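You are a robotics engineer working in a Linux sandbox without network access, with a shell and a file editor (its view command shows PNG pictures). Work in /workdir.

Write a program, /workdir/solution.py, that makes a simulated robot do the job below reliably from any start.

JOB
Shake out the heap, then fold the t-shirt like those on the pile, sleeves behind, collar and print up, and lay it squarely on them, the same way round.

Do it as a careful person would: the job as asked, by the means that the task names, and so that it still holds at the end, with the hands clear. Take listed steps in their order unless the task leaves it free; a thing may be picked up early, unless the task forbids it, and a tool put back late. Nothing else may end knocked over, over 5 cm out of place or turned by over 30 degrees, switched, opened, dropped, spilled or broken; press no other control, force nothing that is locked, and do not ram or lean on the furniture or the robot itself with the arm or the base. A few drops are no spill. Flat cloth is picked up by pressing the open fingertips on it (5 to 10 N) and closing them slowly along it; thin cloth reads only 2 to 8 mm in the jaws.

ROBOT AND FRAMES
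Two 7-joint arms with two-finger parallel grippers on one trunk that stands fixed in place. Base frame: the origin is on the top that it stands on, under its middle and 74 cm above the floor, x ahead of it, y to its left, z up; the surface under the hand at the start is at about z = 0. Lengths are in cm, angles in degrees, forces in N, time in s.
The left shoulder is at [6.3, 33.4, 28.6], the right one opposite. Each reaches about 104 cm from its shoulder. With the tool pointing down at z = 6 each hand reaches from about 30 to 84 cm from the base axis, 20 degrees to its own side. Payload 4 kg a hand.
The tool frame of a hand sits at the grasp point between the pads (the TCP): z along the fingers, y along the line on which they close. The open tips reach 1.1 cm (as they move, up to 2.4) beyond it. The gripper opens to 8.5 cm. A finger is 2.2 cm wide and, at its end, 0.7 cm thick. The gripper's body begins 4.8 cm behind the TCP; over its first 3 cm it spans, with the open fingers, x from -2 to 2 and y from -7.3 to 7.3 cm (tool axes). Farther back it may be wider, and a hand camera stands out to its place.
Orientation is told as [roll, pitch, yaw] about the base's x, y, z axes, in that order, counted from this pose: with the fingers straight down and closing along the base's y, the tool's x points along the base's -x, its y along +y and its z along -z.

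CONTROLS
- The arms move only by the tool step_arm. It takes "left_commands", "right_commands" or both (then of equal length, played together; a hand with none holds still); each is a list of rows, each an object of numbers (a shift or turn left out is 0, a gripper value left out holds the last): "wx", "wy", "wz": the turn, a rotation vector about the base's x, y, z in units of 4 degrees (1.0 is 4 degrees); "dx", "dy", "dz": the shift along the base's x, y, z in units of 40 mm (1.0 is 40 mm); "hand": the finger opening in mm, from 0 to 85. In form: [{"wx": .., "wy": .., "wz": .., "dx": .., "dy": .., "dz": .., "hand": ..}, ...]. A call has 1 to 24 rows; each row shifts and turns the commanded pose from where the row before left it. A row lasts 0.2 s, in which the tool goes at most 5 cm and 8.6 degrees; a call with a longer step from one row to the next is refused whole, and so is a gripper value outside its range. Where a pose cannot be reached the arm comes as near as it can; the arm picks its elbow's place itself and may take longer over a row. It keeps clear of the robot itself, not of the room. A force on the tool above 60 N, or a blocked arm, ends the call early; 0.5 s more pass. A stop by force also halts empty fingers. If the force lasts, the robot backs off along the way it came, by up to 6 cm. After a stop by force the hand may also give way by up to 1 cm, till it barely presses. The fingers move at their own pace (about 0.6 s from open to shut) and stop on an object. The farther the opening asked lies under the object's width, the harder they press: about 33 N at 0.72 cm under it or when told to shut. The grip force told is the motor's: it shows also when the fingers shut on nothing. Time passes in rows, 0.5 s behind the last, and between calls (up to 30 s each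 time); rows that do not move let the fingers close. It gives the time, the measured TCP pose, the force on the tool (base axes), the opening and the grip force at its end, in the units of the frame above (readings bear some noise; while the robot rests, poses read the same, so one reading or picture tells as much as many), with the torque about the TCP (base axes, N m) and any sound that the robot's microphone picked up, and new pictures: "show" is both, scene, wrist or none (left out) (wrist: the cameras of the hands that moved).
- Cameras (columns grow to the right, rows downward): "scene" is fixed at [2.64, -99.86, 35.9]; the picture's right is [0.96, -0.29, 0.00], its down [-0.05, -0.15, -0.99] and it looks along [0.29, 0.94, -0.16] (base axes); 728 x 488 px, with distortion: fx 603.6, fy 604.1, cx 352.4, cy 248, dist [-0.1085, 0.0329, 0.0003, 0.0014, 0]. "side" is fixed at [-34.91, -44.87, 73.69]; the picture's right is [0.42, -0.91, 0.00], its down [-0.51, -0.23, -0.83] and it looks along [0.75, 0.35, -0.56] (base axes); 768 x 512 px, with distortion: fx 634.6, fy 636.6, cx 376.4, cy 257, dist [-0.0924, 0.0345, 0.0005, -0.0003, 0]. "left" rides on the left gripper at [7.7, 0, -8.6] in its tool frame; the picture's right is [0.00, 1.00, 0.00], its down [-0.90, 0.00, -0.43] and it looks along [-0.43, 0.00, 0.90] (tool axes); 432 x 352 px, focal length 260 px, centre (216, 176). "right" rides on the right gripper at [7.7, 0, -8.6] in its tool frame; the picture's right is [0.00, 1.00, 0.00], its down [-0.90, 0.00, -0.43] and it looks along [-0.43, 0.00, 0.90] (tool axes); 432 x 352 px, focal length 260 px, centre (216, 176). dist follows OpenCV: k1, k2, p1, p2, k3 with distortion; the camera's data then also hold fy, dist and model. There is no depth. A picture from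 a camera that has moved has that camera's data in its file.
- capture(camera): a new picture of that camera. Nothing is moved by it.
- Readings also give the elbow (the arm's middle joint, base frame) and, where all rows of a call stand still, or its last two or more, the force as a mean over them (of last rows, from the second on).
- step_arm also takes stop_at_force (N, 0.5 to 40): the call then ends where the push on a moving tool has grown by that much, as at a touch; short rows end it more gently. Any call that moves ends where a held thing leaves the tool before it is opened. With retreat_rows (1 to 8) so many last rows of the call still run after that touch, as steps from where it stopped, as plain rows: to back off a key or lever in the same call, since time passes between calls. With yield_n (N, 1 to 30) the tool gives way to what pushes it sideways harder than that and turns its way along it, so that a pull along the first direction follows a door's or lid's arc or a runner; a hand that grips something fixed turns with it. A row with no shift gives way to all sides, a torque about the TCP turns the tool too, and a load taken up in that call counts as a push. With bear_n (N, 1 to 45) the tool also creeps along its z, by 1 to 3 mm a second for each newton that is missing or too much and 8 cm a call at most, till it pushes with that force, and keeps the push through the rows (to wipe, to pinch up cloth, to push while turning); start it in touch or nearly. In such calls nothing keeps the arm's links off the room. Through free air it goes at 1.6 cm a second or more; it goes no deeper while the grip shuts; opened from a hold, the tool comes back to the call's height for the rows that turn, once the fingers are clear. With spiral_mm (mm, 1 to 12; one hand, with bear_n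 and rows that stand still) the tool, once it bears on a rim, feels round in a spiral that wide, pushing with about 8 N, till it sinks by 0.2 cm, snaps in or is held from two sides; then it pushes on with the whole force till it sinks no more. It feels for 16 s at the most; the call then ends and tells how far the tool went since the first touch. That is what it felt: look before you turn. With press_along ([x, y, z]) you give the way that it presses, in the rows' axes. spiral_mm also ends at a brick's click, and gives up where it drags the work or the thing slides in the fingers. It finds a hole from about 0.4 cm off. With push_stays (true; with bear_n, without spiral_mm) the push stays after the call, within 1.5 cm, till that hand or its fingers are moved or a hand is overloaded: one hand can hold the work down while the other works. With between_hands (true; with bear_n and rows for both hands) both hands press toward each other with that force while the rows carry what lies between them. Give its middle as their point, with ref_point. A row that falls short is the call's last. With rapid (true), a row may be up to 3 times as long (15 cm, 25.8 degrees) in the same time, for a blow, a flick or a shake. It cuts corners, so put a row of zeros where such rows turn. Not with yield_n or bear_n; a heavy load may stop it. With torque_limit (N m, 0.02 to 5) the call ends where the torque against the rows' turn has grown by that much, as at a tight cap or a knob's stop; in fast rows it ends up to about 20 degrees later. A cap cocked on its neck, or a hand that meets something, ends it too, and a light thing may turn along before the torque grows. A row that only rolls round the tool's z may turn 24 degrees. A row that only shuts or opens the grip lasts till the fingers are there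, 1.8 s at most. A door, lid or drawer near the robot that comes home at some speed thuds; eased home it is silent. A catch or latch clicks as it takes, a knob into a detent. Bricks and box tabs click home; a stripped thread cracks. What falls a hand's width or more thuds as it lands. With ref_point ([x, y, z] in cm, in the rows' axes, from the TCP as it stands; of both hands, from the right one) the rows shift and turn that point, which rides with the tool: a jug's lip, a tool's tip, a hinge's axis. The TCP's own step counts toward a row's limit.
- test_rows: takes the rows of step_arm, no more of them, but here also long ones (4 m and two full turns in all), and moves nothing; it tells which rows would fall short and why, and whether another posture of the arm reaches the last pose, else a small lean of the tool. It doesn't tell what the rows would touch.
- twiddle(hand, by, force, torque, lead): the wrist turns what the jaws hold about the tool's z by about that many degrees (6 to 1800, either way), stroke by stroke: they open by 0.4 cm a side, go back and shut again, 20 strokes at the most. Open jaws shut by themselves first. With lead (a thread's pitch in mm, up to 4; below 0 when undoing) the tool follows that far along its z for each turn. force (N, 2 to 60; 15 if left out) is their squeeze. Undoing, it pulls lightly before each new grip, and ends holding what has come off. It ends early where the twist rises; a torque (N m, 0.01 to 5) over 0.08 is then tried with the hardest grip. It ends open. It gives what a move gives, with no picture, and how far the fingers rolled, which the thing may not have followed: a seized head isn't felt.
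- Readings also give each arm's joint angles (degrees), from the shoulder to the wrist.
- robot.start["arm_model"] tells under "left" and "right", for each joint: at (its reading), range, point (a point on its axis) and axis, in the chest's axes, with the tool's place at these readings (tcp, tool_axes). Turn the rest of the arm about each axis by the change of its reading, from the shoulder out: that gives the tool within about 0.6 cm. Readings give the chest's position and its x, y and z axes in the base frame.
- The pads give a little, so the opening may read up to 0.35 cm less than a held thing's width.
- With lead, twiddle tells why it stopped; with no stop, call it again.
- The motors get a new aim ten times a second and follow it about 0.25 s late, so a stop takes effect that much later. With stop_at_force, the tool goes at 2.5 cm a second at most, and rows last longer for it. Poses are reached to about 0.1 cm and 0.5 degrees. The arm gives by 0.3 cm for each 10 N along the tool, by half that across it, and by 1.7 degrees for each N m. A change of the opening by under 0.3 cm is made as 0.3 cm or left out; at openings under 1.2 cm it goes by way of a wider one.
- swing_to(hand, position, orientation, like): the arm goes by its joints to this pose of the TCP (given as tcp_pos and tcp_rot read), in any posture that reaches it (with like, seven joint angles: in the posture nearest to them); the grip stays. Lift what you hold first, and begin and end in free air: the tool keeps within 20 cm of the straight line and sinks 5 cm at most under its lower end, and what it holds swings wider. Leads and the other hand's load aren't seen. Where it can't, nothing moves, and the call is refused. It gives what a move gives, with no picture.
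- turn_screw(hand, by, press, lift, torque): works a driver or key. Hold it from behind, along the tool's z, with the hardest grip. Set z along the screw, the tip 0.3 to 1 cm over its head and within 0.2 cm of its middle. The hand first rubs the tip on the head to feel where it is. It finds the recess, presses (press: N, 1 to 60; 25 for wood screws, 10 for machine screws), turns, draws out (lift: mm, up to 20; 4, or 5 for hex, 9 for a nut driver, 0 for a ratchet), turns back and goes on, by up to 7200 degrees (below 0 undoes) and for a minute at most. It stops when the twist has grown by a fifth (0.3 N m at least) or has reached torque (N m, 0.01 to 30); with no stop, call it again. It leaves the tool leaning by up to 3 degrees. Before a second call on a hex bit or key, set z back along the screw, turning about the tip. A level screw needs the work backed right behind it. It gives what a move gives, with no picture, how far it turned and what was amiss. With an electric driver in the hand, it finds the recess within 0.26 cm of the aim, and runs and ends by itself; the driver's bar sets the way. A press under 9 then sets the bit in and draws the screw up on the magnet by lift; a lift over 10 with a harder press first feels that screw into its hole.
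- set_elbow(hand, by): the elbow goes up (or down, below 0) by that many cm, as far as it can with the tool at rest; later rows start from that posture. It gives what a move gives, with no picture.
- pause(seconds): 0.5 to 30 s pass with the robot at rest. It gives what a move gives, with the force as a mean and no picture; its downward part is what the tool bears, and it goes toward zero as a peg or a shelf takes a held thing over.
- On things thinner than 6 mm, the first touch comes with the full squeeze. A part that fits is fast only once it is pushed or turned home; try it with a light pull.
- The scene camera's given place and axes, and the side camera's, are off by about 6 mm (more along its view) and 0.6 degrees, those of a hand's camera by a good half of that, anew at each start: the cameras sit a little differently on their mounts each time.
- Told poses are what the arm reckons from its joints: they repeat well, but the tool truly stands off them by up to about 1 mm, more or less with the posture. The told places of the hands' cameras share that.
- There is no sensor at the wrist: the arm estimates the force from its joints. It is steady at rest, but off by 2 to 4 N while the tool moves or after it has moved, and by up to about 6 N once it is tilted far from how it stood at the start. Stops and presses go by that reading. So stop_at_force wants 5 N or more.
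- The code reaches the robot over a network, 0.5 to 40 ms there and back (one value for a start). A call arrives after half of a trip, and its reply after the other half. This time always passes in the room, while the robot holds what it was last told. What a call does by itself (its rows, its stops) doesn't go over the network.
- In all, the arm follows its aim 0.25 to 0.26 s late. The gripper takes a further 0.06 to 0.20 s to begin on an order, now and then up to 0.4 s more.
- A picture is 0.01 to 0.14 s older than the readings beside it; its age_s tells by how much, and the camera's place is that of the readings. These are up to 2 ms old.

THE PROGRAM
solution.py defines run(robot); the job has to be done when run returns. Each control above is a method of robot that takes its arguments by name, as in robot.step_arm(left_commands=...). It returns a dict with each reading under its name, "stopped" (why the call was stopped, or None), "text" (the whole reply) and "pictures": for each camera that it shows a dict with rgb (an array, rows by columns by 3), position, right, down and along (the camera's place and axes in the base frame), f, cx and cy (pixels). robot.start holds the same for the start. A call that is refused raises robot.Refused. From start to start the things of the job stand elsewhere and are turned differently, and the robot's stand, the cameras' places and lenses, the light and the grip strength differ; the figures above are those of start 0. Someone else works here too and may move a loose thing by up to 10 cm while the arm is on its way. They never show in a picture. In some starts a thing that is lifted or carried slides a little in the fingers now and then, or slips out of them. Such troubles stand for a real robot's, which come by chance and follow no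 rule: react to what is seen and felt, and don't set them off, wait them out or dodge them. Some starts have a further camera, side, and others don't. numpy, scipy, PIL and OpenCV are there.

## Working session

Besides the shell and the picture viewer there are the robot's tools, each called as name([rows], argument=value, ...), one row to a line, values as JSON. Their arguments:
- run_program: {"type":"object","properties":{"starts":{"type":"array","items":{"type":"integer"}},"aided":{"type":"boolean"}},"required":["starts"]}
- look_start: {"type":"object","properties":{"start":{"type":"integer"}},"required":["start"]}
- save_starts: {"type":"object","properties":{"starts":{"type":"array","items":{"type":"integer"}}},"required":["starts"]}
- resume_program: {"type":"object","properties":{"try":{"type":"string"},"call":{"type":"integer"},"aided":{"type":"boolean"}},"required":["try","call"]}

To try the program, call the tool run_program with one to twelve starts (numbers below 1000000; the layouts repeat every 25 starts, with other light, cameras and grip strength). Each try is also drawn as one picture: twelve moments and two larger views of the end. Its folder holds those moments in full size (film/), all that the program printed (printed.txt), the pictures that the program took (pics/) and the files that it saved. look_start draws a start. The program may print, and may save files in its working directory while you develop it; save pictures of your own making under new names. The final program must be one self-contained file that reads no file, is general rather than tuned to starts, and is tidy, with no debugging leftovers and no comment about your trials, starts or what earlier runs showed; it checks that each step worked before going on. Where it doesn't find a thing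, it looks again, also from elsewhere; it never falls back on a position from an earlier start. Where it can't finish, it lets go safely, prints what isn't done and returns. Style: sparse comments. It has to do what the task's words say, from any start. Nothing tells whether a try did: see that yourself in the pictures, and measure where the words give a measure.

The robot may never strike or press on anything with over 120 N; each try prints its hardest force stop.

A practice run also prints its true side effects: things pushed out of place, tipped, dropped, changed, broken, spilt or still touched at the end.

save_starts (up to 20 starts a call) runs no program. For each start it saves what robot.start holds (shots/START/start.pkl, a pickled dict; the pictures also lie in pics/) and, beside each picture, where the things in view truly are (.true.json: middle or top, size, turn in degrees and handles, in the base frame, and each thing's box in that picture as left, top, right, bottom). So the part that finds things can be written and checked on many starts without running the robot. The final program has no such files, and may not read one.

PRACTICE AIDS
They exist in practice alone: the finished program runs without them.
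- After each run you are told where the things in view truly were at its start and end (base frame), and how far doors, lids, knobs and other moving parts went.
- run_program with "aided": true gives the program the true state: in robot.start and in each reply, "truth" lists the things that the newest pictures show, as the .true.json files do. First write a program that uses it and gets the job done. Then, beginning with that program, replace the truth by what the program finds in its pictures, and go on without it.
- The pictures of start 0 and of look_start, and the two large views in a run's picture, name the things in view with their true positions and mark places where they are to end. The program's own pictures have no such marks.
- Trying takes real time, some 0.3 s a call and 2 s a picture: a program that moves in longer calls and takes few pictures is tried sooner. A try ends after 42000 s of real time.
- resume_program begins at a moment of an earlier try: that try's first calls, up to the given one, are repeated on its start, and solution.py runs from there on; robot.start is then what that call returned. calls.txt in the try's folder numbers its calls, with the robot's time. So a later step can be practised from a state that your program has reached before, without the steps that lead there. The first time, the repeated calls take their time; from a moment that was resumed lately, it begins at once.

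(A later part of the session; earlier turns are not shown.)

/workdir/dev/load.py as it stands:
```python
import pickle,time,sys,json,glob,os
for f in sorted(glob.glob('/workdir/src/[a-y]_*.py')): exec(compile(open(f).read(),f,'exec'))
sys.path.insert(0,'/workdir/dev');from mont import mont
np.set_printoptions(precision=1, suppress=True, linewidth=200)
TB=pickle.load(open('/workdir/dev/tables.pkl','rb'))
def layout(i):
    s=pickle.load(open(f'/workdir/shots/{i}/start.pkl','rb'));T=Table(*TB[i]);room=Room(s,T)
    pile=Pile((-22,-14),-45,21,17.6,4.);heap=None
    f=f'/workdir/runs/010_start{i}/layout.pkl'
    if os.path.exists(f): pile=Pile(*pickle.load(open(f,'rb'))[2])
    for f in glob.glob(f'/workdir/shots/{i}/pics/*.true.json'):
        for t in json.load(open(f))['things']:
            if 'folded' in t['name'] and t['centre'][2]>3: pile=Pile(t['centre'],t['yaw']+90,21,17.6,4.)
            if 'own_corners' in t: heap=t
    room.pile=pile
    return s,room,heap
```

```bash
cd /workdir && cat src/c_vision.py src/f_transfer.py src/z_dev.py; cat build.sh dev/m16.py
```

```text
# ---------------------------------------------------------------- pictures

def rays(pic, points):
    d = np.asarray(points, float) - pic["position"]
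    depth = d @ pic["along"]
    near = np.maximum(depth, 1e-3)
    return d @ pic["right"] / near, d @ pic["down"] / near, depth


def project(pic, points):
    x, y, depth = rays(pic, points)
    r2 = x * x + y * y
    hidden = (depth < 1) | (r2 > 1.5)
    if "dist" in pic:
        k1, k2, p1, p2, k3 = pic["dist"]
        gain = 1 + k1 * r2 + k2 * r2 ** 2 + k3 * r2 ** 3
        x, y = (x * gain + 2 * p1 * x * y + p2 * (r2 + 2 * x * x),
                y * gain + p1 * (r2 + 2 * y * y) + 2 * p2 * x * y)
    u, v = pic["cx"] + pic["f"] * x, pic["cy"] + pic.get("fy", pic["f"]) * y
    return np.where(hidden, -9, u).astype("f4"), np.where(hidden, -9, v).astype("f4")


def sample(pic, image, points):
    """The image's values at a grid of points; NaN where they are out of view."""
    u, v = project(pic, points)
    return cv2.remap(image, u, v, cv2.INTER_LINEAR, borderMode=cv2.BORDER_CONSTANT, borderValue=[np.nan] * 4)


def logs(rgb, blur=0.7):
    return np.log(cv2.GaussianBlur(rgb.astype("f4"), (0, 0), blur) + 6)


def tealness(lg):
    return np.minimum(lg[..., 1], lg[..., 2] + 0.12) - lg[..., 0] - 1.5 * np.maximum(lg[..., 2] - lg[..., 1] - 0.15, 0)


def yellowness(lg):
    return (lg[..., 0] + lg[..., 1]) / 2 - lg[..., 2]


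def behind_fingers(x, y):
    return ((y > 0.1 + np.clip(np.abs(x) - 0.5, 0, 0.2)) & (np.abs(x) > 0.29)) | (y > 0.52)


def blocked(pic, room, poses, own=None):
    """Where the robot itself is in the picture."""
    height, width = pic["rgb"].shape[:2]
    mask = np.zeros((height, width), "u1")
    rods = Room.FIXED + list(room.bases.values())
    balls = [(c, r) for a, b, r in rods for c in np.linspace(a, b, int(np.linalg.norm(np.subtract(a, b)) / r) + 2)]
    for hand, p in poses.items():
        body = list(zip(room.arms[hand].body(p)[0][0], Arm.RADII + 1.0))
        balls += body[:3] if hand == own else body
    for centre, radius in balls:
        depth = rays(pic, centre)[2]
        u, v = project(pic, centre)
        if depth > radius and u != -9:
            reach = np.linalg.norm(centre - pic["position"])
            cv2.circle(mask, (int(u), int(v)), int(pic["f"] * radius * reach / depth ** 2), 1, -1)
    if own:
        y, x = (np.mgrid[:height, :width] - np.array([pic["cy"], pic["cx"]])[:, None, None]) / pic["f"]
        bright = pic["rgb"].max(-1)
        dark = ndimage.binary_opening(bright < 0.62 * np.median(bright), iterations=2, border_value=1)
        mask |= ndimage.binary_dilation(dark & behind_fingers(x * 1.1, y + 0.06), iterations=7)
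    return mask > 0


def find_table(pics):
    """Fits the table's outline: it is grey, and the wall and the floor around it are warmer in colour."""
    images = []
    for pic in pics:
        lg = logs(pic["rgb"], 0.9)
        lg[(tealness(lg) > 0.15) | (lg.max(-1) < np.log(40))] = np.nan
        images.append(lg[..., 0] - lg[..., 2] + 0.25 * lg[..., 1])
        images.append(lg[..., 0] - lg[..., 2])

    def steps(angle, wall, side, lengthwise, far):
        frame = Frame((0, 0), angle)
        grid = np.stack(np.meshgrid(wall, side, indexing="ij"), -1)
        points = np.dstack([frame.world(grid), np.zeros(grid.shape[:2])])
        total = 0
        for pic, image in zip(pics, images[(0 if far else 1)::2]):
            seen = sample(pic, image, points)
            seen = seen if lengthwise else seen.T
            total = total + np.nan_to_num(np.clip(seen[2:] - seen[:-2], -0.15, 0.15))
        return np.pad(total, ((1, 1), (0, 0)))

    grid = np.arange(-130.0, 130.5)
    depth, length = (int(s) for s in TABLE_SIZE)
    best = (-np.inf,)
    for angle in np.arange(-75, 76, 1.5):
        ends = np.cumsum(ndimage.maximum_filter1d(steps(angle, grid, grid, True, False), 1, 0), 1)
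        sides = np.cumsum(steps(angle, grid, grid, False, False), 1)
        u, v = np.meshgrid(np.arange(150, 130 + depth), np.arange(135, 125 + length), indexing="ij")
        edges = [ends[u, v] - ends[u, v - length], ends[u - depth, v - length] - ends[u - depth, v],
                 sides[v, u] - sides[v, u - depth], sides[v - length, u - depth] - sides[v - length, u]]
        score = sum(ndimage.uniform_filter(np.sign(e) * np.abs(e) ** 0.8, 3) for e in edges)
        i = np.unravel_index(score.argmax(), score.shape)
        best = max(best, (score[i], angle, grid[u[i]], grid[v[i]]))
    _, rough, wall, side = best
    offsets = wall + np.arange(-6, 6, 0.4)
    fits = []
    for angle in rough + np.arange(-2.5, 2.6, 0.5):
        score = steps(angle, offsets, side - np.arange(2, length - 2), True, True).sum(1)
        fits.append((score.max(), angle, offsets[score.argmax()]))
    _, angle, wall = max(fits)
    return Table(Frame((0, 0), angle).world([wall, side]), angle)


class View:
    """A picture with its colours set against the table's grey: where cloth is, and where the print."""

    def __init__(self, pic, room, poses, own=None):
        self.pic = pic
        hidden = blocked(pic, room, poses, own)
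        lg = logs(pic["rgb"], 0.5)
        grid = np.stack(np.meshgrid(*(-np.arange(3, s - 2, 1.5) for s in TABLE_SIZE)), -1)
        grey = sample(pic, np.where((hidden | (tealness(lg) > 0.15))[..., None], np.nan, lg),
                      np.dstack([room.table.world(grid), np.zeros(grid.shape[:2])])).reshape(-1, 3)
        grey = grey[np.isfinite(grey[:, 0])]
        if len(grey) > 40:
            lg = lg - np.median(grey - grey.mean(1, keepdims=True), axis=0).astype("f4")
        teal = tealness(lg)
        level = np.median(teal[teal > 0.3]) if (teal > 0.3).sum() > 50 else 0.6
        teal = np.clip(teal / np.clip(0.75 * level, 0.35, 0.6), 0, 1)
        lit = lg.max(-1) > np.log(26)
        warm = (lg[..., 0] - lg[..., 2] > 0.35) & (lg[..., 0] > np.log(45))
        sun = self.print_in(lg, warm, teal > 0.5)
        whole = ndimage.binary_closing((teal > 0.5) | sun, iterations=4)
        holes, count = ndimage.label(ndimage.binary_fill_holes(whole) & ~whole)
        printed = ndimage.mean(warm | ndimage.binary_dilation(sun, iterations=20), holes, np.arange(count + 1))
        holes = (holes > 0) & (printed > 0.2)[holes]  # in a bright picture the print's rays are washed out
        rim = (whole | holes) & ndimage.binary_dilation(sun | holes, iterations=7)
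        self.layers = np.dstack([np.maximum(teal * lit, rim), sun | holes, lg[..., 1]]).astype("f4")
        self.layers[hidden & (self.layers[..., 0] < 0.7)] = np.nan

    @staticmethod
    def print_in(lg, warm, teal):
        """The warm patches that lie in teal; strong yellow may also lie at its edge."""
        labels, count = ndimage.label(warm)
        index = np.arange(count + 1)
        ring = np.where(ndimage.maximum_filter(labels, 7) > 0, 0, ndimage.maximum_filter(labels, 11))
        cloth, other = (np.bincount(ring.ravel(), mask.ravel(), count + 1) for mask in (teal, ~teal))
        share = cloth / (cloth + other + 1)
        yellow = ndimage.mean((yellowness(lg) > 0.9) & (lg[..., 0] - lg[..., 1] < 0.35), labels, index)
        within = (index > 0) & (share > 0.62)
        beside = np.isin(index, labels[ndimage.binary_dilation(within[labels], iterations=6)])
        enclosed = beside & (other < 0.3 * cloth + 10)
        return ((index > 0) & (within | enclosed | ((yellow > 0.25) & (beside | (share > 0.2)))))[labels]


class Chart:
    """What the views agree on, seen from above at the height z."""

    CELL = 0.25

    def __init__(self, views, table, z=0.4):
        self.table, self.views, self.z = table, views, z
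        grid = np.stack(np.meshgrid(*(-np.arange(-4, s + 4, self.CELL) for s in TABLE_SIZE), indexing="ij"), -1)
        self.xy = table.world(grid)
        points = np.dstack([self.xy, np.full(grid.shape[:2], z)])
        self.layers = np.array([sample(v.pic, v.layers, points) for v in views])
        known = np.isfinite(self.layers[..., 0])
        self.count = known.sum(0)
        self.on_table = table.inside(self.xy) > 0
        cloth = np.where(known, self.layers[..., 0], 1).min(0) > 0.5
        self.cloth = ndimage.binary_opening(cloth & (self.count > 0), iterations=1)
        self.sun = np.nan_to_num(self.layers[..., 1]).max(0) > 0.5

    def cells(self, xy):
        return (4 - self.table.local(xy)) / self.CELL

    def place(self, cells):
        return self.table.world(4 - np.asarray(cells, float) * self.CELL)

    def read(self, image, xy):
        cells = self.cells(xy)
        return ndimage.map_coordinates(image.astype("f4"), np.moveaxis(cells, -1, 0), order=1, mode="nearest")

    def blobs(self, mask, least):
        """The connected parts of at least so many square cm, largest first."""
        labels, count = ndimage.label(mask)
        areas = np.bincount(labels.ravel())[1:] * self.CELL ** 2
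        return [labels == i + 1 for i in np.argsort(-areas) if areas[i] >= least]

    def behind(self, pile):
        """Where the pile stands, or hides the table from one of the views."""
        eyes = [np.array(view.pic["position"]) for view in self.views]
        places = [self.xy] + [self.xy + (e[:2] - self.xy) * (pile.top - self.z) / (e[2] - self.z) for e in eyes]
        return np.min([pile.distance(xy) for xy in places], 0) < -1.5

    def middle(self, mask):
        return self.xy[mask].mean(0)

    def area(self, mask):
        return mask.sum() * self.CELL ** 2


class Pile(Frame):
    """The top shirt of the pile; u points at its collar."""

    def __init__(self, centre, angle, length, width, top):
        super().__init__(centre, angle)
        self.length, self.width, self.top = length, width, top

    def distance(self, xy):
        """How far points are outside the pile and its board."""
        out = np.abs(self.local(xy)) - [self.length / 2 + 3, self.width / 2 + 3]
        return np.linalg.norm(np.maximum(out, 0), axis=-1) + np.minimum(out.max(-1), 0)


def box_of(points, rough):
    """The rectangle that fits the points, with its u within 30 degrees of the rough bearing."""
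    fits = []
    for angle in rough + np.arange(-30, 30, 0.5):
        uv = Frame((0, 0), angle).local(points)
        low, high = np.percentile(uv, [1.5, 98.5], axis=0)
        fits.append((np.prod(high - low), angle))
    frame = Frame((0, 0), min(fits)[1])
    low, high = np.percentile(frame.local(points), [0.3, 99.7], axis=0)
    return Frame(frame.world((low + high) / 2), frame.angle), high - low


def locate_sun(views, table, near):
    """Where the middle of the print is, from two or more views, or None."""
    lines = []
    for view in views:
        chart = Chart([view], table, 4.0)
        suns = chart.blobs(ndimage.binary_opening(chart.sun & chart.cloth, iterations=5), 8)
        suns = [m for m in map(chart.middle, suns) if np.linalg.norm(m - near) < 16]
        if suns:
            lines.append((np.array(view.pic["position"]), unit(at(suns[0], 4.0) - view.pic["position"])))
    if len(lines) < 2:
        return None
    flat = [np.eye(3) - np.outer(d, d) for _, d in lines]
    return np.linalg.lstsq(sum(flat), sum(f @ p for f, (p, _) in zip(flat, lines)), rcond=None)[0]


def read_pile(views, table, near):
    """Measures a folded shirt with its print up, or gives None."""
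    sun = locate_sun(views, table, near)
    if sun is None:
        return None
    chart = Chart(views, table, sun[2] - 0.4)
    tops = [b for b in chart.blobs(ndimage.binary_fill_holes(chart.cloth), 200) if chart.read(b, sun[None])[0] > 0.5]
    if not tops:
        return None
    top = ndimage.binary_opening(tops[0], iterations=4)
    box, (length, width) = box_of(chart.xy[top], bearing(chart.middle(top) - sun[:2]))
    if not (15 < width < 26 and 18 < length < 30 and chart.area(top) > 0.8 * length * width):
        return None
    # The box misses the rounded sides and the points of the collar.
    return Pile(box.world([0.45, 0]), box.angle, length + 1.1, width + 0.8, sun[2] + 0.5)


class Transfer:
    """Plans how both hands take the folded shirt by its fold, let it hang, and lay it on the pile.

    A station is the middle (x, y, z) between the pinches, the collar's bearing, and for each hand its pitch about
    the fold, its yaw and its roll. The stations are moved till the arms and the cloth have room.
    """

    HANG, FREE = 22.0, slice(4, 13)
    BEYOND = 3.5  # the cloth leaves the fingers this far beyond the TCP
    LIFT = ((0, PINCH_Z), (1.5, 9), (3, 17), (5, 25))
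    LAY = ((26, 24.5), (21.5, 22.5), (17, 20), (12.5, 16), (8, 12.2), (4, 8.6), (0, 5.2), (0, 13))  # the last with open hands
    GUESSES = ((60, 20), (45, 0), (30, 20), (75, 20), (90, 20), (45, 20), (30, 0), (75, 0))

    def __init__(self, room, grips, goal, level):
        """The grips are the left and the right hand's; the goal is a frame for their middle, on a top at that level."""
        self.room, self.goal, self.span = room, goal, np.linalg.norm(grips[0] - grips[1])
        start = Frame(np.mean(grips, 0), bearing(grips[0] - grips[1]) - 90)
        turned = start.angle + wrap(goal.angle - start.angle)
        first = [(*start.world((u, 0)), z, start.angle) for u, z in self.LIFT]
        last = [(*goal.world((u, 0)), level + z, turned) for u, z in self.LAY]
        line = np.vstack([first, np.linspace(first[-1], last[0], 11)[1:-1], last])
        self.aim = np.c_[line, np.zeros((len(line), 6))]
        self.aim[self.FREE, 2] = 29
        firm = np.array([100, 1, 0.4, 0.15] + [0] * 9 + [0.2, 0.4, 0.7, 1, 1, 1, 1, 0.4])
        self.hold = np.c_[np.outer(firm, [2, 2, 3, 0.7]), np.tile((0.02, 0.04, 0.02), (len(line), 2))]
        self.hold[self.FREE, 2] = 0.1
        self.hold[0, 4:] = (30, 0.1, 0.06) * 2

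    def ways(self, x, flips):
        ways = {}
        for hand, side, flip, turns in zip(HANDS, (1, -1), flips, np.split(x[:, 4:], 2, 1)):
            angle, (pitch, yaw, roll) = np.radians(x[:, 3]), np.radians(turns).T
            axes = about(2, angle) @ about(1, pitch) @ about(2, yaw + np.pi / 2) @ about(1, roll) @ about(2, flip * np.pi)
            held = x[:, :3] + side * self.span / 2 * np.c_[heading(x[:, 3] + 90).T, 0 * angle]
            ways[hand] = poses_of(held + self.BEYOND * (axes[:, :, 2] - UP), axes @ DOWN_POSE)
        return ways

    def survey(self, x, flips):
        """For each station the joint angles, and then all the gaps that must stay open."""
        room, pile = self.room, self.room.pile
        gaps, balls, joints = zip(*(room.gaps(*item) for item in self.ways(x, flips).items()))
        palms = np.concatenate([b[:, 12:18] for b in balls], 1)
        over_pile = palms[..., 2] - pile.top - 3 + np.maximum(pile.distance(palms), 0)
        apart = np.linalg.norm(balls[0][:, :, None] - balls[1][:, None], axis=-1) - Arm.RADII - Arm.RADII[:, None]
        links = np.concatenate([b[:, :8] for b in balls], 1)
        before_mast = links[..., 0] + (links[..., 2] - 11) / 4 + 2.5 * np.maximum(np.abs(links[..., 1]) - 4, 0) - 6
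        u, v = heading(x[:, 3]).T, heading(x[:, 3] + 90).T
        cloth = np.stack([np.c_[x[:, :2] + s * v + np.maximum(down + 2 - x[:, 2:3], 0) * u, np.maximum(x[:, 2] - down, 2)]
                          for s in (-8, 0, 8) for down in (5, 13, 21)], 1)
        hem = x[:, 2] - self.HANG - pile.top + np.maximum(pile.distance(x[:, :2]) - 3, 0)
        return np.c_[*joints, *gaps, over_pile, apart.min(2) - room.GAP, before_mast, room.around(cloth) - 1.5, hem]

    def plans(self, guesses=GUESSES):
        """The costs and ways of the plans for which there is room, the best first."""
        found = []
        for guess, flips in itertools.product(guesses, itertools.product((0, 1), repeat=2)):
            cost, x = self.solve(flips, *guess)
            ways, between = self.ways(x, flips), self.survey(np.linspace(x[:-1], x[1:], 4).reshape(-1, 10), flips)
            whole = in_rows({h: np.vstack([lifted(w[0], HOVER), w]) for h, w in ways.items()})
            if between[:, 12:-1].min() > -1.5 and self.room.spare(whole) > -1.2:
                found.append((cost, ways))
        return sorted(found, key=lambda f: f[0])

    def solve(self, flips, pitch, roll):
        """Gives the cost and the stations. The first guess pitches the left hand and rolls the hands apart."""
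        x, count = self.aim.copy(), len(self.aim)
        bend = self.room.passage(x[0, :2], x[-1, :2]) - x[self.FREE, :2].mean(0)
        x[self.FREE, :2] += np.sin(np.linspace(0, np.pi, 11)[1:-1, None]) * bend
        x[:, [6, 9]] = roll, -0.75 * roll
        x[:, 4] = pitch * np.clip(np.linspace(-1, 1, count), 0, 1)
        step = np.diff(np.eye(count), axis=0)
        twists = np.kron(np.eye(count) - np.eye(count)[0], np.diag([0] * 4 + [0, 0.04, 0.04] * 2))
        bends = np.vstack([twists, np.kron(step, np.diag([0.15] * 3 + [0.06] + [0.05] * 6))])
        stiff, hold, steps = bends.T @ bends, self.hold.ravel() ** 2, np.kron(step, np.eye(12))

        def judge(x):
            nudged = (x + 0.02 * np.eye(11, 10, -1)[:, None]).reshape(-1, 10)
            joints, gaps = np.split(self.survey(nudged, flips).reshape(11, count, -1), [12], -1)
            gaps[:, :self.FREE.start, -1] = gaps[:, self.FREE.stop:, -1] = 9
            lack = 0.5 * np.maximum(2 - gaps, 0) + 2.5 * np.maximum(0.6 - gaps, 0)
            slopes = np.moveaxis(lack[1:] - lack[0], 0, 1) / 0.02
            jumps = steps @ joints[0].ravel()
            rates = np.clip(linalg.block_diag(*np.moveaxis(joints[1:] - joints[0], 0, -1)) / 0.02, -50, 50)
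            fast = np.abs(jumps) > 30
            rates = (0.01 + 0.1 * fast)[:, None] * (steps @ rates)
            jumps = 0.01 * jumps + 0.1 * fast * (jumps - 30 * np.sign(jumps))
            flat, off = x.ravel(), (x - self.aim).ravel()
            return ((lack[0] ** 2).sum() + jumps @ jumps + flat @ stiff @ flat + hold @ off ** 2,
                    (slopes @ lack[0][..., None]).ravel() + jumps @ rates + stiff @ flat + hold * off,
                    linalg.block_diag(*slopes @ np.swapaxes(slopes, 1, 2)) + rates.T @ rates + stiff + np.diag(hold))

        now, damping = judge(x), 0.3
        for _ in range(80):
            tried = x - np.linalg.solve(now[2] + damping * np.diag(np.tile([1] * 3 + [0.1] * 7, count)), now[1]).reshape(x.shape)
            new = judge(tried)
            if new[0] >= now[0]:
                damping = damping * 4 + 0.01
                continue
            gain, x, now, damping = now[0] - new[0], tried, new, damping / 2.5
            if gain < 0.001 * now[0] and damping < 0.1:
                break
        return now[0], x


# ---- development only
import os, sys, time, pickle, traceback
INRUN = 'runs' in os.getcwd()
LOG = open('log.txt', 'w', buffering=1) if INRUN else sys.stdout
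START = int(os.getcwd().split('start')[-1].split('_')[0]) if INRUN and 'start' in os.getcwd() else 0
T0 = time.time()
np.set_printoptions(precision=1, suppress=True, linewidth=200)
def log(*a): LOG.write(' '.join(map(str, a)) + '\n')
class Spy:
    def __init__(s, robot): s.r = robot; s.start = robot.start; s.Refused = robot.Refused; s.n = 0; s.truth = {}; s.note(robot.start)
    def note(s, r):
        for t in r.get('truth') or []:
            if 'own_corners' in t: s.truth = t
    def __getattr__(s, name):
        def call(**kw):
            r = getattr(s.r, name)(**kw); s.n += 1; s.note(r)
            who = [f.name for f in traceback.extract_stack()[:-1] if f.name not in ('play', 'follow', 'call', '<module>')][-3:]
            if 'left_tcp_pos' in r and name != 'capture':
                n = max([len(v) for v in kw.values() if isinstance(v, list)] + [0])
                hs = [h for h in HANDS if h + '_commands' in kw or kw.get('hand') == h]
                log(f"#{s.n} [{time.time()-T0:.0f}s t={r['t']:.1f}] {name}/{n} {'>'.join(who)} {r['stopped'] or ''} " + ' | '.join(
                    f"{h[0]} {np.round(r[h+'_tcp_pos'],1).tolist()} F{r[h+'_force']} w{r[h+'_width']}/{r[h+'_finger_force']} q{np.round(r[h+'_joint angles']).astype(int).tolist()}" for h in hs))
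            else: log(f"#{s.n} {name} {kw.get('camera','')} {'>'.join(who)}", r.get('text', '').replace('\n', ' ')[:400] if name == 'test_rows' else '')
            return r
        return call
def dump(name, obj): pickle.dump(obj, open(name + '.pkl', 'wb'))
_View_init = View.__init__
VIEWS = []
def _view_init(self, pic, room, poses, own=None):
    _View_init(self, pic, room, poses, own)
    self.id = len(VIEWS); VIEWS.append(1)
    if INRUN:
        q = {k: v for k, v in pic.items() if k != 'rgb'}
        dump(f'v{self.id:03d}', (q, cv2.imencode('.png', pic['rgb'])[1], poses, own, (room.table.centre, room.table.angle)))
View.__init__ = _view_init
def _wrap(cls, name, after):
    f = getattr(cls, name)
    def g(self, *a, **k):
        r = f(self, *a, **k); after(self, r, *a); return r
    g.__name__ = name; setattr(cls, name, g)
LOOKS = []
def _looked(job, s):
    t = job.rig.robot.truth; n = len(LOOKS); LOOKS.append(1)
    log('LOOK', n, f'area {s.area:.0f} sun {s.chart.area(s.sun):.0f} at', s.centre, 'views', len(s.chart.views), 'hems', [round(float(h[0]), 1) for h in s.hems()[:2]], 'open', t.get('lies_open'), 'top', t.get('top_z'))
    if INRUN: dump(f'look_{n}', (s.chart.views[0].id, t, s.centre)); dump(f'shape_{n}', (s.outline, [v.id for v in s.chart.views], len(job.history)))
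def _sp(job, s, *a):
    if s: log('SPREAD', sorted(s.folded), s.frame.centre, round(s.frame.angle), f'misfit {s.misfit:.2f} missing {s.missing:.1f} beyond {s.beyond:.1f} hem {s.hem.min():.1f}..{s.hem.max():.1f} sides', [np.percentile(v, [0, 50, 100]).round(1).tolist() for v in s.sides.values()])
def _ap(hands, r, ways, *a):
    log('MOVE', JOB[0].history[-1], {h[0]: (w[0, :4].round(1).tolist(), w[-1, :3].round(1).tolist()) for h, w in ways.items()})
    if INRUN: dump(f'move_{len(LOOKS)-1}', (JOB[0].history[-1], ways))
JOB = []
_wrap(Job, 'find_shirt', _looked); _wrap(Job, 'spread', _sp); _wrap(Hands, 'approach', _ap)
_wrap(Job, '__init__', lambda j, r, *a: (JOB.append(j), log('TABLE', j.room.table.centre, j.room.table.angle)))
_wrap(Job, 'find_pile', lambda j, r: (log('PILE', j.room.pile.centre, np.array([j.room.pile.angle, j.room.pile.length, j.room.pile.width, j.room.pile.top])), INRUN and dump('pile', vars(j.room.pile))))
_wrap(Places, 'best', lambda p, r, *a: log('FRAME', r and (r[0].centre, r[0].angle, round(p.costs[p.frames.index(r[0])]))))
def _hb(j, r, s):
    if j.halved and s.sun.any():
        b, size = box_of(s.chart.xy[s.mask], j.frame.angle + 180); log('HALVED', r and (r.centre, round(r.angle, 1)), 'box', (b.centre, round(b.angle)), np.r_[size, 100 * s.area / size.prod()], b.local(s.chart.middle(s.sun)))
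_wrap(Job, 'halved_box', _hb)
_wrap(Survey, 'change', lambda s, r, e: log('SURVEY over', np.subtract(s.reach, e.reach), 'shift', r[1], 'bare', np.array(e.reach), e.sun))
_isneat = Job.is_neat
Job.is_neat = lambda j, *a: _isneat(*a)
_wrap(Job, 'is_neat', lambda j, r, *a: (log('NEAT', r), after(j)))
_step = Job.step
def _logged_step(job, *a):
    try: return _step(job, *a)
    except (Trouble, job.rig.robot.Refused) as e:
        log('TROUBLE', e, '<', '<'.join(f.name for f in traceback.extract_tb(e.__traceback__)[:1:-1] if f.name != 'g')); raise
Job.step = _logged_step
_run = run
def run(robot):
    robot = Spy(robot)
    try: _run(robot)
    except Exception: log('CRASH', traceback.format_exc()); raise
    log('HISTORY', JOB[0].history)
ENDS = []
def after(job):
    pile = job.room.pile; c = 'efghijkl'[len(ENDS)]; ENDS.append(1)
    for k, sl in enumerate([(0, 0), .55 * pile.v, .55 * pile.u]):
        try: v = job.eyes.look_at(at(pile.centre, 5), 45 - 5 * (k > 0), sl)
        except Trouble: continue
        log('END', v.id, job.rig.robot.truth)
        if INRUN: dump(f'look_{c}{k}', (v.id, job.rig.robot.truth, pile.centre))
#!/bin/bash
cd /workdir; cat src/[a-y]_*.py src/z_dev.py "$@" > solution.py; python3 -m py_compile solution.py; date
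MOST_MOVES = 16
```

```bash
cd /workdir && python3 dev/endv.py 45 835,845 2>&1 | tail -3; cat dev/endv.py | head -30; ls runs | grep ^045
```

```text
# endv.py RUN starts [letter]: crops of the slanted end views
exec(open('/workdir/dev/sheet.py').read().split("if __name__")[0])
a=sys.argv;ims=[];L=a[3] if len(a)>3 else 'e'
for n in a[2].split(','):
    d=f'/workdir/runs/{int(a[1]):03d}_start{n}'
    for k in '012':
        if not os.path.exists(f'{d}/look_{L}{k}.pkl'): continue
        i,t,c=pickle.load(open(f'{d}/look_{L}{k}.pkl','rb'));pic=getview(d,i)[0]
        p=at(c,6);u,v=project(pic,p);kk=pic['f']*17/rays(pic,p)[2]
        M=np.array([[kk/130,0,u-kk],[0,kk/130,v-kk]],'f4')
        im=cv2.warpAffine(pic['rgb'][...,::-1],M,(260,260),flags=cv2.WARP_INVERSE_MAP|cv2.INTER_CUBIC)
        im=np.clip(im*(205/max(np.percentile(im,97),1)),0,255).astype('u1')
        cv2.putText(im,f'{n}:{L}{k}',(2,13),0,.45,(0,0,255),1);ims.append(im)
mont(ims,'/workdir/dev/a.png',6,260)
045_start826
045_start829
045_start830
045_start831
045_start832
045_start833
045_start835
045_start836
045_start840
045_start843
045_start845
045_start848
```

View /workdir/dev/a.png

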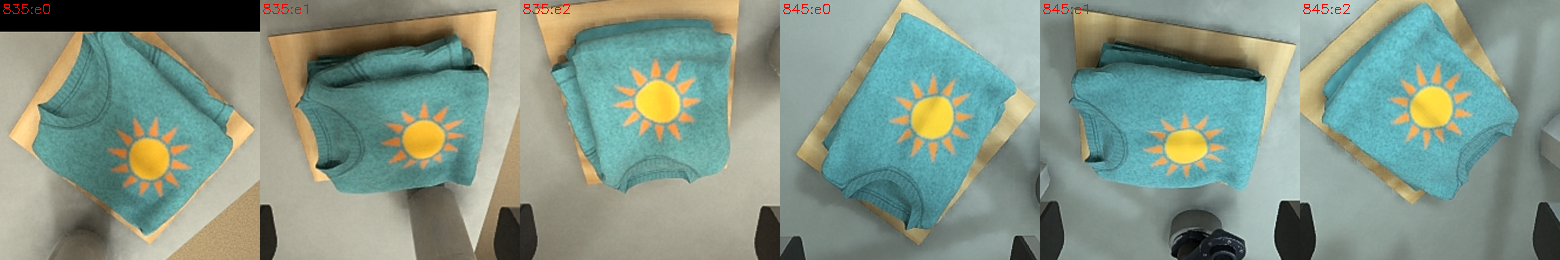

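```bash
cd /workdir && for s in 835 845; do echo == $s; grep -E "^(PILE|SPREAD|HALVED|SURVEY|NEAT|MOVE|TROUBLE|HIST)" runs/045_start$s/log.txt | cut -c1-230; done; python3 dev/t16.py 44 2>&1 | cut -c1-200 | tail -26
```

```text
== 835
PILE [ 26.7 -41.3] [53.2 22.3 18.4  4.6]
MOVE tips {'r': ([-7.0, -12.2, 2.7, 336.8], [11.3, -19.6, 3.5]), 'l': ([11.4, -20.0, 2.7, 176.8], [33.3, 18.6, 3.5])}
MOVE hem {'l': ([50.0, -1.2, 2.7, 234.2], [39.1, -30.0, 3.0]), 'r': ([32.8, -25.1, 2.7, 234.2], [61.0, -8.1, 3.0])}
SPREAD [] [36.8 -7.3] 136 misfit 0.27 missing 0.6 beyond 0.8 hem 0.0..0.5 sides [[-0.6, -0.1, 0.1], [-0.4, -0.0, 0.1]]
MOVE side 1 {'r': ([40.7, -31.2, 2.7, 135.6], [49.2, -22.4, 3.3]), 'l': ([15.4, -10.1, 2.7, 315.6], [25.8, 0.5, 3.3])}
SPREAD [1] [36.3 -8.1] 134 misfit 0.32 missing 0.5 beyond 0.9 hem 0.0..0.5 sides [[-0.4, 0.2, 0.5], [0.1, 0.3, 0.4]]
MOVE side -1 {'r': ([60.7, -11.8, 2.7, 314.0], [51.0, -21.2, 3.3]), 'l': ([38.3, 14.3, 2.7, 314.0], [27.6, 4.0, 3.3])}
SPREAD [-1, 1] [37.  -7.5] 134 misfit 0.29 missing 0.8 beyond 1.1 hem 0.2..0.9 sides [[-0.6, 0.1, 0.4], [-0.3, 0.1, 0.4]]
MOVE half {'l': ([18.5, 1.7, 2.7, 404.3], [47.5, -28.0, 4.5]), 'r': ([29.2, 10.5, 2.7, 404.3], [56.6, -17.4, 4.5])}
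HALVED (array([ 45.5, -17.6]), 318.0) box (array([ 45.7, -17.6]), 318) [22.  20.7 93.4] [-3.3  1.8]
PILE [ 26.7 -41.2] [52.5 22.2 18.3  4.9]
MOVE stack {'l': ([43.9, -5.6, 2.4, -135.3], [17.4, -42.5, 16.9]), 'r': ([33.8, -16.4, 2.7, -131.8], [26.7, -53.4, 17.7])}
SURVEY over [0.2 1.  0.3 1. ] shift [0.4 1.1 3.4] bare [10.5  9.2 12.   9. ] [ 23.6 -44.8   3.7]
NEAT True
HISTORY ['tips', 'hem', 'side 1', 'side -1', 'half', 'stack']
== 845
PILE [-20.  -17.2] [-67.4  22.5  18.5   4.3]
MOVE draw {'l': ([12.4, -4.9, 2.7, 288.3], [34.3, -9.5, 3.5])}
MOVE hem {'r': ([37.6, -8.0, 2.7, 135.3], [28.7, -15.4, 3.0]), 'l': ([14.9, 14.5, 2.7, -44.7], [57.8, 1.4, 3.0])}
MOVE tips {'r': ([24.6, -13.8, 2.7, 72.8], [6.4, 12.7, 3.5]), 'l': ([36.5, 24.8, 2.7, 72.8], [44.6, 34.7, 3.5])}
MOVE tips {'r': ([47.5, 3.2, 2.7, 94.5], [6.4, 12.7, 3.5]), 'l': ([45.0, 34.8, 2.7, -85.5], [44.6, 34.7, 3.5])}
MOVE hem {'r': ([57.3, 11.7, 2.7, 127.7], [30.4, -14.5, 3.0]), 'l': ([40.0, 34.0, 2.7, -52.3], [56.1, 0.4, 3.0])}
SPREAD [] [33.6 10.6] 121 misfit 0.21 missing 0.6 beyond 0.8 hem -0.2..-0.0 sides [[-0.3, -0.1, 0.1], [-0.2, 0.0, 0.1]]
MOVE side 1 {'r': ([31.2, -13.6, 2.7, 120.8], [41.8, -7.2, 3.3]), 'l': ([11.7, 14.2, 2.7, 300.8], [24.4, 21.7, 3.3])}
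SPREAD [1] [33.4  9. ] 120 misfit 0.24 missing 0.7 beyond 0.8 hem 0.1..0.7 sides [[-0.7, 0.0, 0.2], [-0.3, -0.0, 0.3]]
MOVE side -1 {'r': ([55.8, -1.4, 2.7, 480.5], [45.9, -7.3, 3.3]), 'l': ([40.7, 30.2, 2.7, 300.5], [27.9, 22.7, 3.3])}
SPREAD [-1, 1] [34.1 10.3] 121 misfit 0.33 missing 0.7 beyond 1.1 hem -0.2..1.2 sides [[-0.7, -0.2, 0.1], [-0.7, -0.5, -0.1]]
MOVE half {'r': ([18.8, 22.6, 2.7, 571.5], [39.6, -11.2, 4.5]), 'l': ([29.9, 29.9, 2.7, 391.5], [51.0, -4.7, 4.5])}
TROUBLE the cloth slipped out < turn_over<turn_over<fold_collar<fold
SPREAD [-1, 1] [35.5 10.9] 116 misfit 0.58 missing 2.5 beyond 0.6 hem -1.1..-0.5 sides [[-1.0, -0.2, 0.0], [-2.5, -0.4, -0.1]]
MOVE half {'r': ([21.5, 24.1, 2.7, 566.4], [38.8, -10.8, 4.5]), 'l': ([31.5, 29.9, 2.7, 386.4], [49.5, -6.4, 4.5])}
TROUBLE the cloth slipped out < turn_over<turn_over<fold_collar<fold
SPREAD [-1, 1] [34.6 13.1] 118 misfit 0.48 missing 1.7 beyond 0.6 hem -1.1..-0.4 sides [[-1.0, -0.3, 0.1], [-1.7, -0.3, -0.1]]
MOVE half {'r': ([20.2, 26.2, 2.7, 547.6], [38.4, -8.6, 4.5]), 'l': ([30.9, 32.3, 2.7, 387.6], [49.5, -3.3, 4.5])}
HALVED (array([40.6,  1. ]), 296.6) box (array([40.6,  1. ]), 298) [22.7 16.4 89.2] [-2.6  1.5]
PILE [-20.1 -16.9] [-66.3  22.3  18.5   4.5]
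MOVE stack {'l': ([42.6, 13.4, 2.6, 28.5], [-16.5, -6.6, 16.7]), 'r': ([30.2, 6.0, 2.7, -148.8], [-29.7, -12.4, 17.2])}
SURVEY over [1.9 1.  0.7 0. ] shift [1.6 1.1 3.6] bare [11.3  9.2 12.   9. ] [-21.6 -12.8   2.9]
NEAT True
HISTORY ['draw', 'hem', 'tips', 'tips', 'hem', 'side 1', 'side -1', 'half', 'half', 'half', 'stack']
```

```bash
cd /workdir && cat dev/tile.py; cat dev/t16.py; cat dev/story.py
```

```text
# tile.py RUN half px cols start:tag,tag ... : top views with outline, planned pinches and truth
exec(open('/workdir/dev/sheet.py').read().split("if __name__")[0])
a=sys.argv;r=float(a[2]);s=float(a[3]);ims=[]
for item in a[5:]:
    n,tags=item.split(':');d=f'/workdir/runs/{int(a[1]):03d}_start{n}'
    tags=[os.path.basename(f)[5:-4] for f in sorted(glob.glob(d+'/look_*.pkl'),key=os.path.getmtime)] if tags=='*' else tags.split(',')
    for tag in tags:
        if not os.path.exists(f'{d}/look_{tag}.pkl'): continue
        i,t,c=pickle.load(open(f'{d}/look_{tag}.pkl','rb'));ang=0;z=.4
        if tag[0].isalpha(): pl=pickle.load(open(d+'/pile.pkl','rb'));ang=pl['angle'];z=6.5
        pic=getview(d,i)[0];im=top(pic,c,r,s,z,ang);F=Frame(c,ang)
        im=np.clip(im*(205/max(np.percentile(im,97),1)),0,255).astype('u1')
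        px=lambda P:((r-F.local(np.atleast_2d(P))[:,::-1])*s).astype('i4')
        if tag[0].isalpha(): cv2.polylines(im,[px(F.world(mirrored([(-11.45,9.45),(11.45,9.45)])))],True,(0,0,255),1)
        for k,p in enumerate(t.get('own_corners',[])+[t.get('neck',[0,0,0])]): cv2.circle(im,tuple(map(int,px(p[:2])[0])),2,[(0,0,255),(255,0,255),(0,255,255)][k//2],-1)
        name=''
        if os.path.exists(f'{d}/move_{tag}.pkl'):
            name,w=pickle.load(open(f'{d}/move_{tag}.pkl','rb'))
            for k in w.values(): e=heading(k[0,3]+90)*1.75;cv2.polylines(im,[px([k[0,:2]-e,k[0,:2]+e])],False,(255,255,255),2)
        cv2.putText(im,f'{n}:{tag} {name}',(2,13),0,.45,(0,0,255),1);ims.append(im)
mont(ims,'/workdir/dev/a.png',int(a[4]),ims[0].shape[1])
exec(open('/workdir/dev/load.py').read())
import re
nums=lambda s:np.array([float(x) for x in re.findall(r'-?\d+\.?\d*',s)])
for d in sorted(glob.glob('/workdir/runs/04[13-9]_start*')+glob.glob('/workdir/runs/05*_start*')):
    if len(sys.argv)>1 and os.path.basename(d)[:3]<sys.argv[1]: continue
    fresh=False;sv=None
    for l in open(d+'/log.txt'):
        if l.startswith('LOOK'): look=int(l.split()[1])
        if l.startswith('PILE'): p=nums(l);pile=Frame(p[:2],p[2])
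        if l.startswith(('HALVED True','HALVED (')): h=nums(l.replace('float64',''));box=Frame(h[:2],h[2]);h=h[3:] if 'box' in l else h
        if l.startswith('MOVE stack'): m=eval(l[11:]);fresh=True
        if l.startswith('SURVEY') and fresh: fresh=False;sv=nums(l.replace('inf','99'))
        if l.startswith('END') and sv is not None:
            o=pickle.load(open(f'{d}/shape_{look}.pkl','rb'))[0];g=np.array([m['l'][0][:2],m['r'][0][:2]]);G=Frame(g.mean(0),bearing(g[0]-g[1])-90)
            uv=G.local(o);band=uv[(uv[:,0]>0.5)&(uv[:,0]<4)];a,b=np.median(band[band[:,1]>0,1]),np.median(band[band[:,1]<0,1]);gl=box.local(g.mean(0))
            t=eval(l[l.index('{'):]);c=pile.local(t['corners']) if t else np.zeros((4,2));nk=pile.local(t['neck']) if t else np.zeros(2)
            print(os.path.basename(d)[:3],d[-3:],'pa %4d'%pile.angle,'edge w %.1f mid %+.1f'%(a-b,(a+b)/2),'skew %+3d'%wrap(G.angle-box.angle),'len %.1f gu %.1f'%(h[3],gl[0]),'| over',sv[:4],'sun',sv[4:6],'| true u %.1f %.1f v %.1f %.1f'%(*np.sort(c[:,0]).reshape(2,2).mean(1),*np.sort(c[:,1]).reshape(2,2).mean(1)),'neck',nk);sv=None
# story.py RUN [starts]: one line per look
import sys,glob,re
for d in sorted(glob.glob(f'/workdir/runs/{int(sys.argv[1]):03d}_start*'),key=lambda d:int(d.split('start')[-1].split('_')[0])):
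    n=d.split('start')[-1]
    if len(sys.argv)>2 and n not in sys.argv[2].split(','): continue
    o=[]
    for l in open(d+'/log.txt'):
        if l.startswith('LOOK'): m=re.match(r'LOOK (\d+) area (\d+) sun (\d+)',l);o.append(f' |{m[1]}:A{m[2]}'+(f'/s{m[3]}' if int(m[3])>3 else ''))
        elif l.startswith('SPREAD'): o.append(' S'+re.match(r'SPREAD (\[[^]]*\])',l)[1].replace(' ',''))
        elif l.startswith('MOVE'): o.append(' '+l[5:l.index('{')].strip().replace(' ',''))
        elif l.startswith('FRAME'): m=re.findall(r'-?\d+',l.replace('.0','').replace('64',''));o.append(' F'+(','.join(m[:3]) if m else 'none'))
        elif l.startswith('TROUBLE'): o.append(' !'+l[8:].split('<')[0].strip().replace('the shirt has been ','').replace('the ','')[:60])
        elif l.startswith('SURVEY'): o.append(' '+l[7:l.index('bare')].replace('  ',' '))
        elif 'stack>pinch' in l and '/' in l and ' w0.' in l: o.append(' w'+'/'.join(re.findall(r' w(0\.\d+)',l)))
        elif l.startswith('NEAT'): o.append(' '+l.strip())
        elif l.startswith('CRASH'): o.append(' CRASH')
        elif l.startswith('#') and 'stopped' in l and 'stretch' not in l: o.append(' ['+l.split()[0]+' stop]')
    print(n+''.join(o))
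```

```bash
cd /workdir && python3 dev/t16.py 044 2>&1 | cut -c1-200 | tail -26; python3 dev/tile.py 45 28 6 5 835:2,3,4,5,e0; 
```

```text
044 800 pa   10 edge w 17.3 mid -0.3 skew  +0 len 21.9 gu -8.8 | over [-0.   0.1  0.2  1.5] sun [ 0.3 -1.5] | true u -10.6 8.9 v -9.3 9.0 neck [ 8.6 -1.9]
044 801 pa   39 edge w 15.9 mid -0.0 skew  +0 len 21.0 gu -9.5 | over [0.8 1.8 0.2 0. ] sun [1.2 1.6] | true u -11.3 9.2 v -8.3 9.6 neck [10.1  0.3]
044 802 pa  -21 edge w 16.6 mid +0.2 skew  +0 len 22.2 gu -9.5 | over [ 0.8  0.3 -0.1  0.9] sun [ 1.3 -0.6] | true u -10.5 9.5 v -8.4 8.7 neck [10.7 -1.4]
044 809 pa  -44 edge w 16.5 mid +0.0 skew  +0 len 22.4 gu -9.8 | over [0.7 0.  0.  1.3] sun [ 1.6 -0.7] | true u -10.9 10.1 v -9.2 8.1 neck [10.1 -0.1]
044 810 pa   52 edge w 16.6 mid +0.3 skew  +1 len 22.8 gu -8.6 | over [0.1 0.  0.6 0.5] sun [0.  0.7] | true u -11.4 8.2 v -8.5 8.1 neck [9.5 1.2]
044 812 pa  -58 edge w 16.1 mid -0.1 skew  +1 len 22.0 gu -8.6 | over [ 0.5  0.4 -0.1 -0.1] sun [1.5 0.4] | true u -10.2 10.4 v -7.7 8.6 neck [10.8  1.1]
044 813 pa   44 edge w 17.7 mid -0.1 skew  +1 len 22.7 gu -10.2 | over [0.5 0.3 1.2 1.5] sun [ 1.3 -0.4] | true u -12.0 9.9 v -9.0 9.1 neck [10.5 -0.8]
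044 814 pa   14 edge w 16.8 mid -0.4 skew  +2 len 21.8 gu -9.2 | over [ 0.   0.7 -0.1  1.2] sun [ 0.6 -0.3] | true u -10.7 8.9 v -9.7 7.9 neck [ 9.  -0.3]
044 815 pa   47 edge w 16.3 mid -0.1 skew  +0 len 22.6 gu -9.6 | over [0.2 0.7 0.5 0.8] sun [1.1 0.1] | true u -11.5 8.9 v -9.0 8.7 neck [ 9.4 -1. ]
044 817 pa   20 edge w 16.5 mid -0.6 skew  +0 len 20.3 gu -9.3 | over [-0.1  0.3  0.2 -0.1] sun [ 0.3 -0.5] | true u -11.6 7.8 v -8.1 8.6 neck [8.5 0.1]
044 820 pa  -66 edge w 16.7 mid +0.2 skew  -3 len 21.9 gu -9.1 | over [-0.1 -0.1  0.4  0.1] sun [-0.3 -0.5] | true u -11.1 9.6 v -7.8 8.7 neck [ 8.7 -1.9]
044 822 pa  -13 edge w 15.2 mid -0.0 skew  +1 len 22.7 gu -10.0 | over [-0.2  0.5  0.8  0. ] sun [0.5 0.8] | true u -11.1 9.0 v -8.2 8.5 neck [9.1 0.4]
045 829 pa   26 edge w 15.4 mid +0.2 skew  -2 len 22.3 gu -9.6 | over [ 0.1  0.   0.9 -0. ] sun [ 0.6 -0.2] | true u -11.2 9.7 v -7.5 8.2 neck [ 9.7 -1.2]
045 830 pa   11 edge w 16.7 mid -0.1 skew  -2 len 22.5 gu -9.6 | over [0.3 0.  0.8 0. ] sun [1.  0.5] | true u -11.1 9.9 v -8.9 8.1 neck [ 9.7 -1. ]
045 831 pa  -13 edge w 15.3 mid -0.2 skew  +0 len 23.5 gu -9.9 | over [1.4 0.9 1.2 0.4] sun [ 1.7 -0.1] | true u -11.9 10.0 v -7.9 9.3 neck [11.2 -0.1]
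045 832 pa   23 edge w 16.4 mid +0.4 skew  -4 len 22.4 gu -9.7 | over [ 0.2  0.   0.6 -0.1] sun [1.1 0.4] | true u -11.5 9.2 v -7.5 9.2 neck [ 9.  -0.7]
045 833 pa  -63 edge w 17.5 mid -0.2 skew  +3 len 23.6 gu -10.1 | over [0.3 1.1 0.6 0.1] sun [0.9 0.4] | true u -11.8 9.3 v -8.6 9.1 neck [9.9 0.6]
045 835 pa   52 edge w 20.3 mid -0.1 skew  -1 len 22.0 gu -9.4 | over [0.2 1.  0.3 1. ] sun [0.4 1.1] | true u -10.1 8.9 v -8.9 9.8 neck [10.  -0.2]
045 836 pa   17 edge w 16.7 mid +0.3 skew  -3 len 22.5 gu -9.5 | over [0.6 0.  0.3 0.3] sun [ 1.1 -0.6] | true u -11.1 9.5 v -8.7 8.5 neck [ 9.6 -0.6]
045 840 pa   48 edge w 17.2 mid -0.4 skew  -1 len 21.7 gu -9.2 | over [0.  0.6 0.4 1.4] sun [ 0.8 -0.1] | true u -11.0 9.2 v -8.4 9.0 neck [ 9.2 -0.1]
045 840 pa   48 edge w 17.5 mid +0.1 skew  -3 len 22.2 gu -9.3 | over [0.3 0.  0.7 1. ] sun [ 0.9 -0.5] | true u -11.6 9.6 v -7.9 8.9 neck [ 9.9 -1.4]
045 843 pa  -20 edge w 16.1 mid +0.2 skew  +0 len 21.8 gu -9.5 | over [0.  0.4 0.5 0.1] sun [-0.1  0.1] | true u -11.3 8.8 v -8.0 8.9 neck [8.8 0. ]
045 845 pa  -66 edge w 16.1 mid -0.3 skew  +4 len 22.7 gu -9.7 | over [1.9 1.  0.7 0. ] sun [1.6 1.1] | true u -11.1 10.8 v -7.1 9.3 neck [11.6  3. ]
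045 848 pa  -10 edge w 17.2 mid -0.1 skew  -4 len 20.2 gu -8.7 | over [-0.   0.1  0.   1.2] sun [-0. -0.] | true u -10.9 8.5 v -8.9 7.9 neck [ 8.9 -1.6]
```

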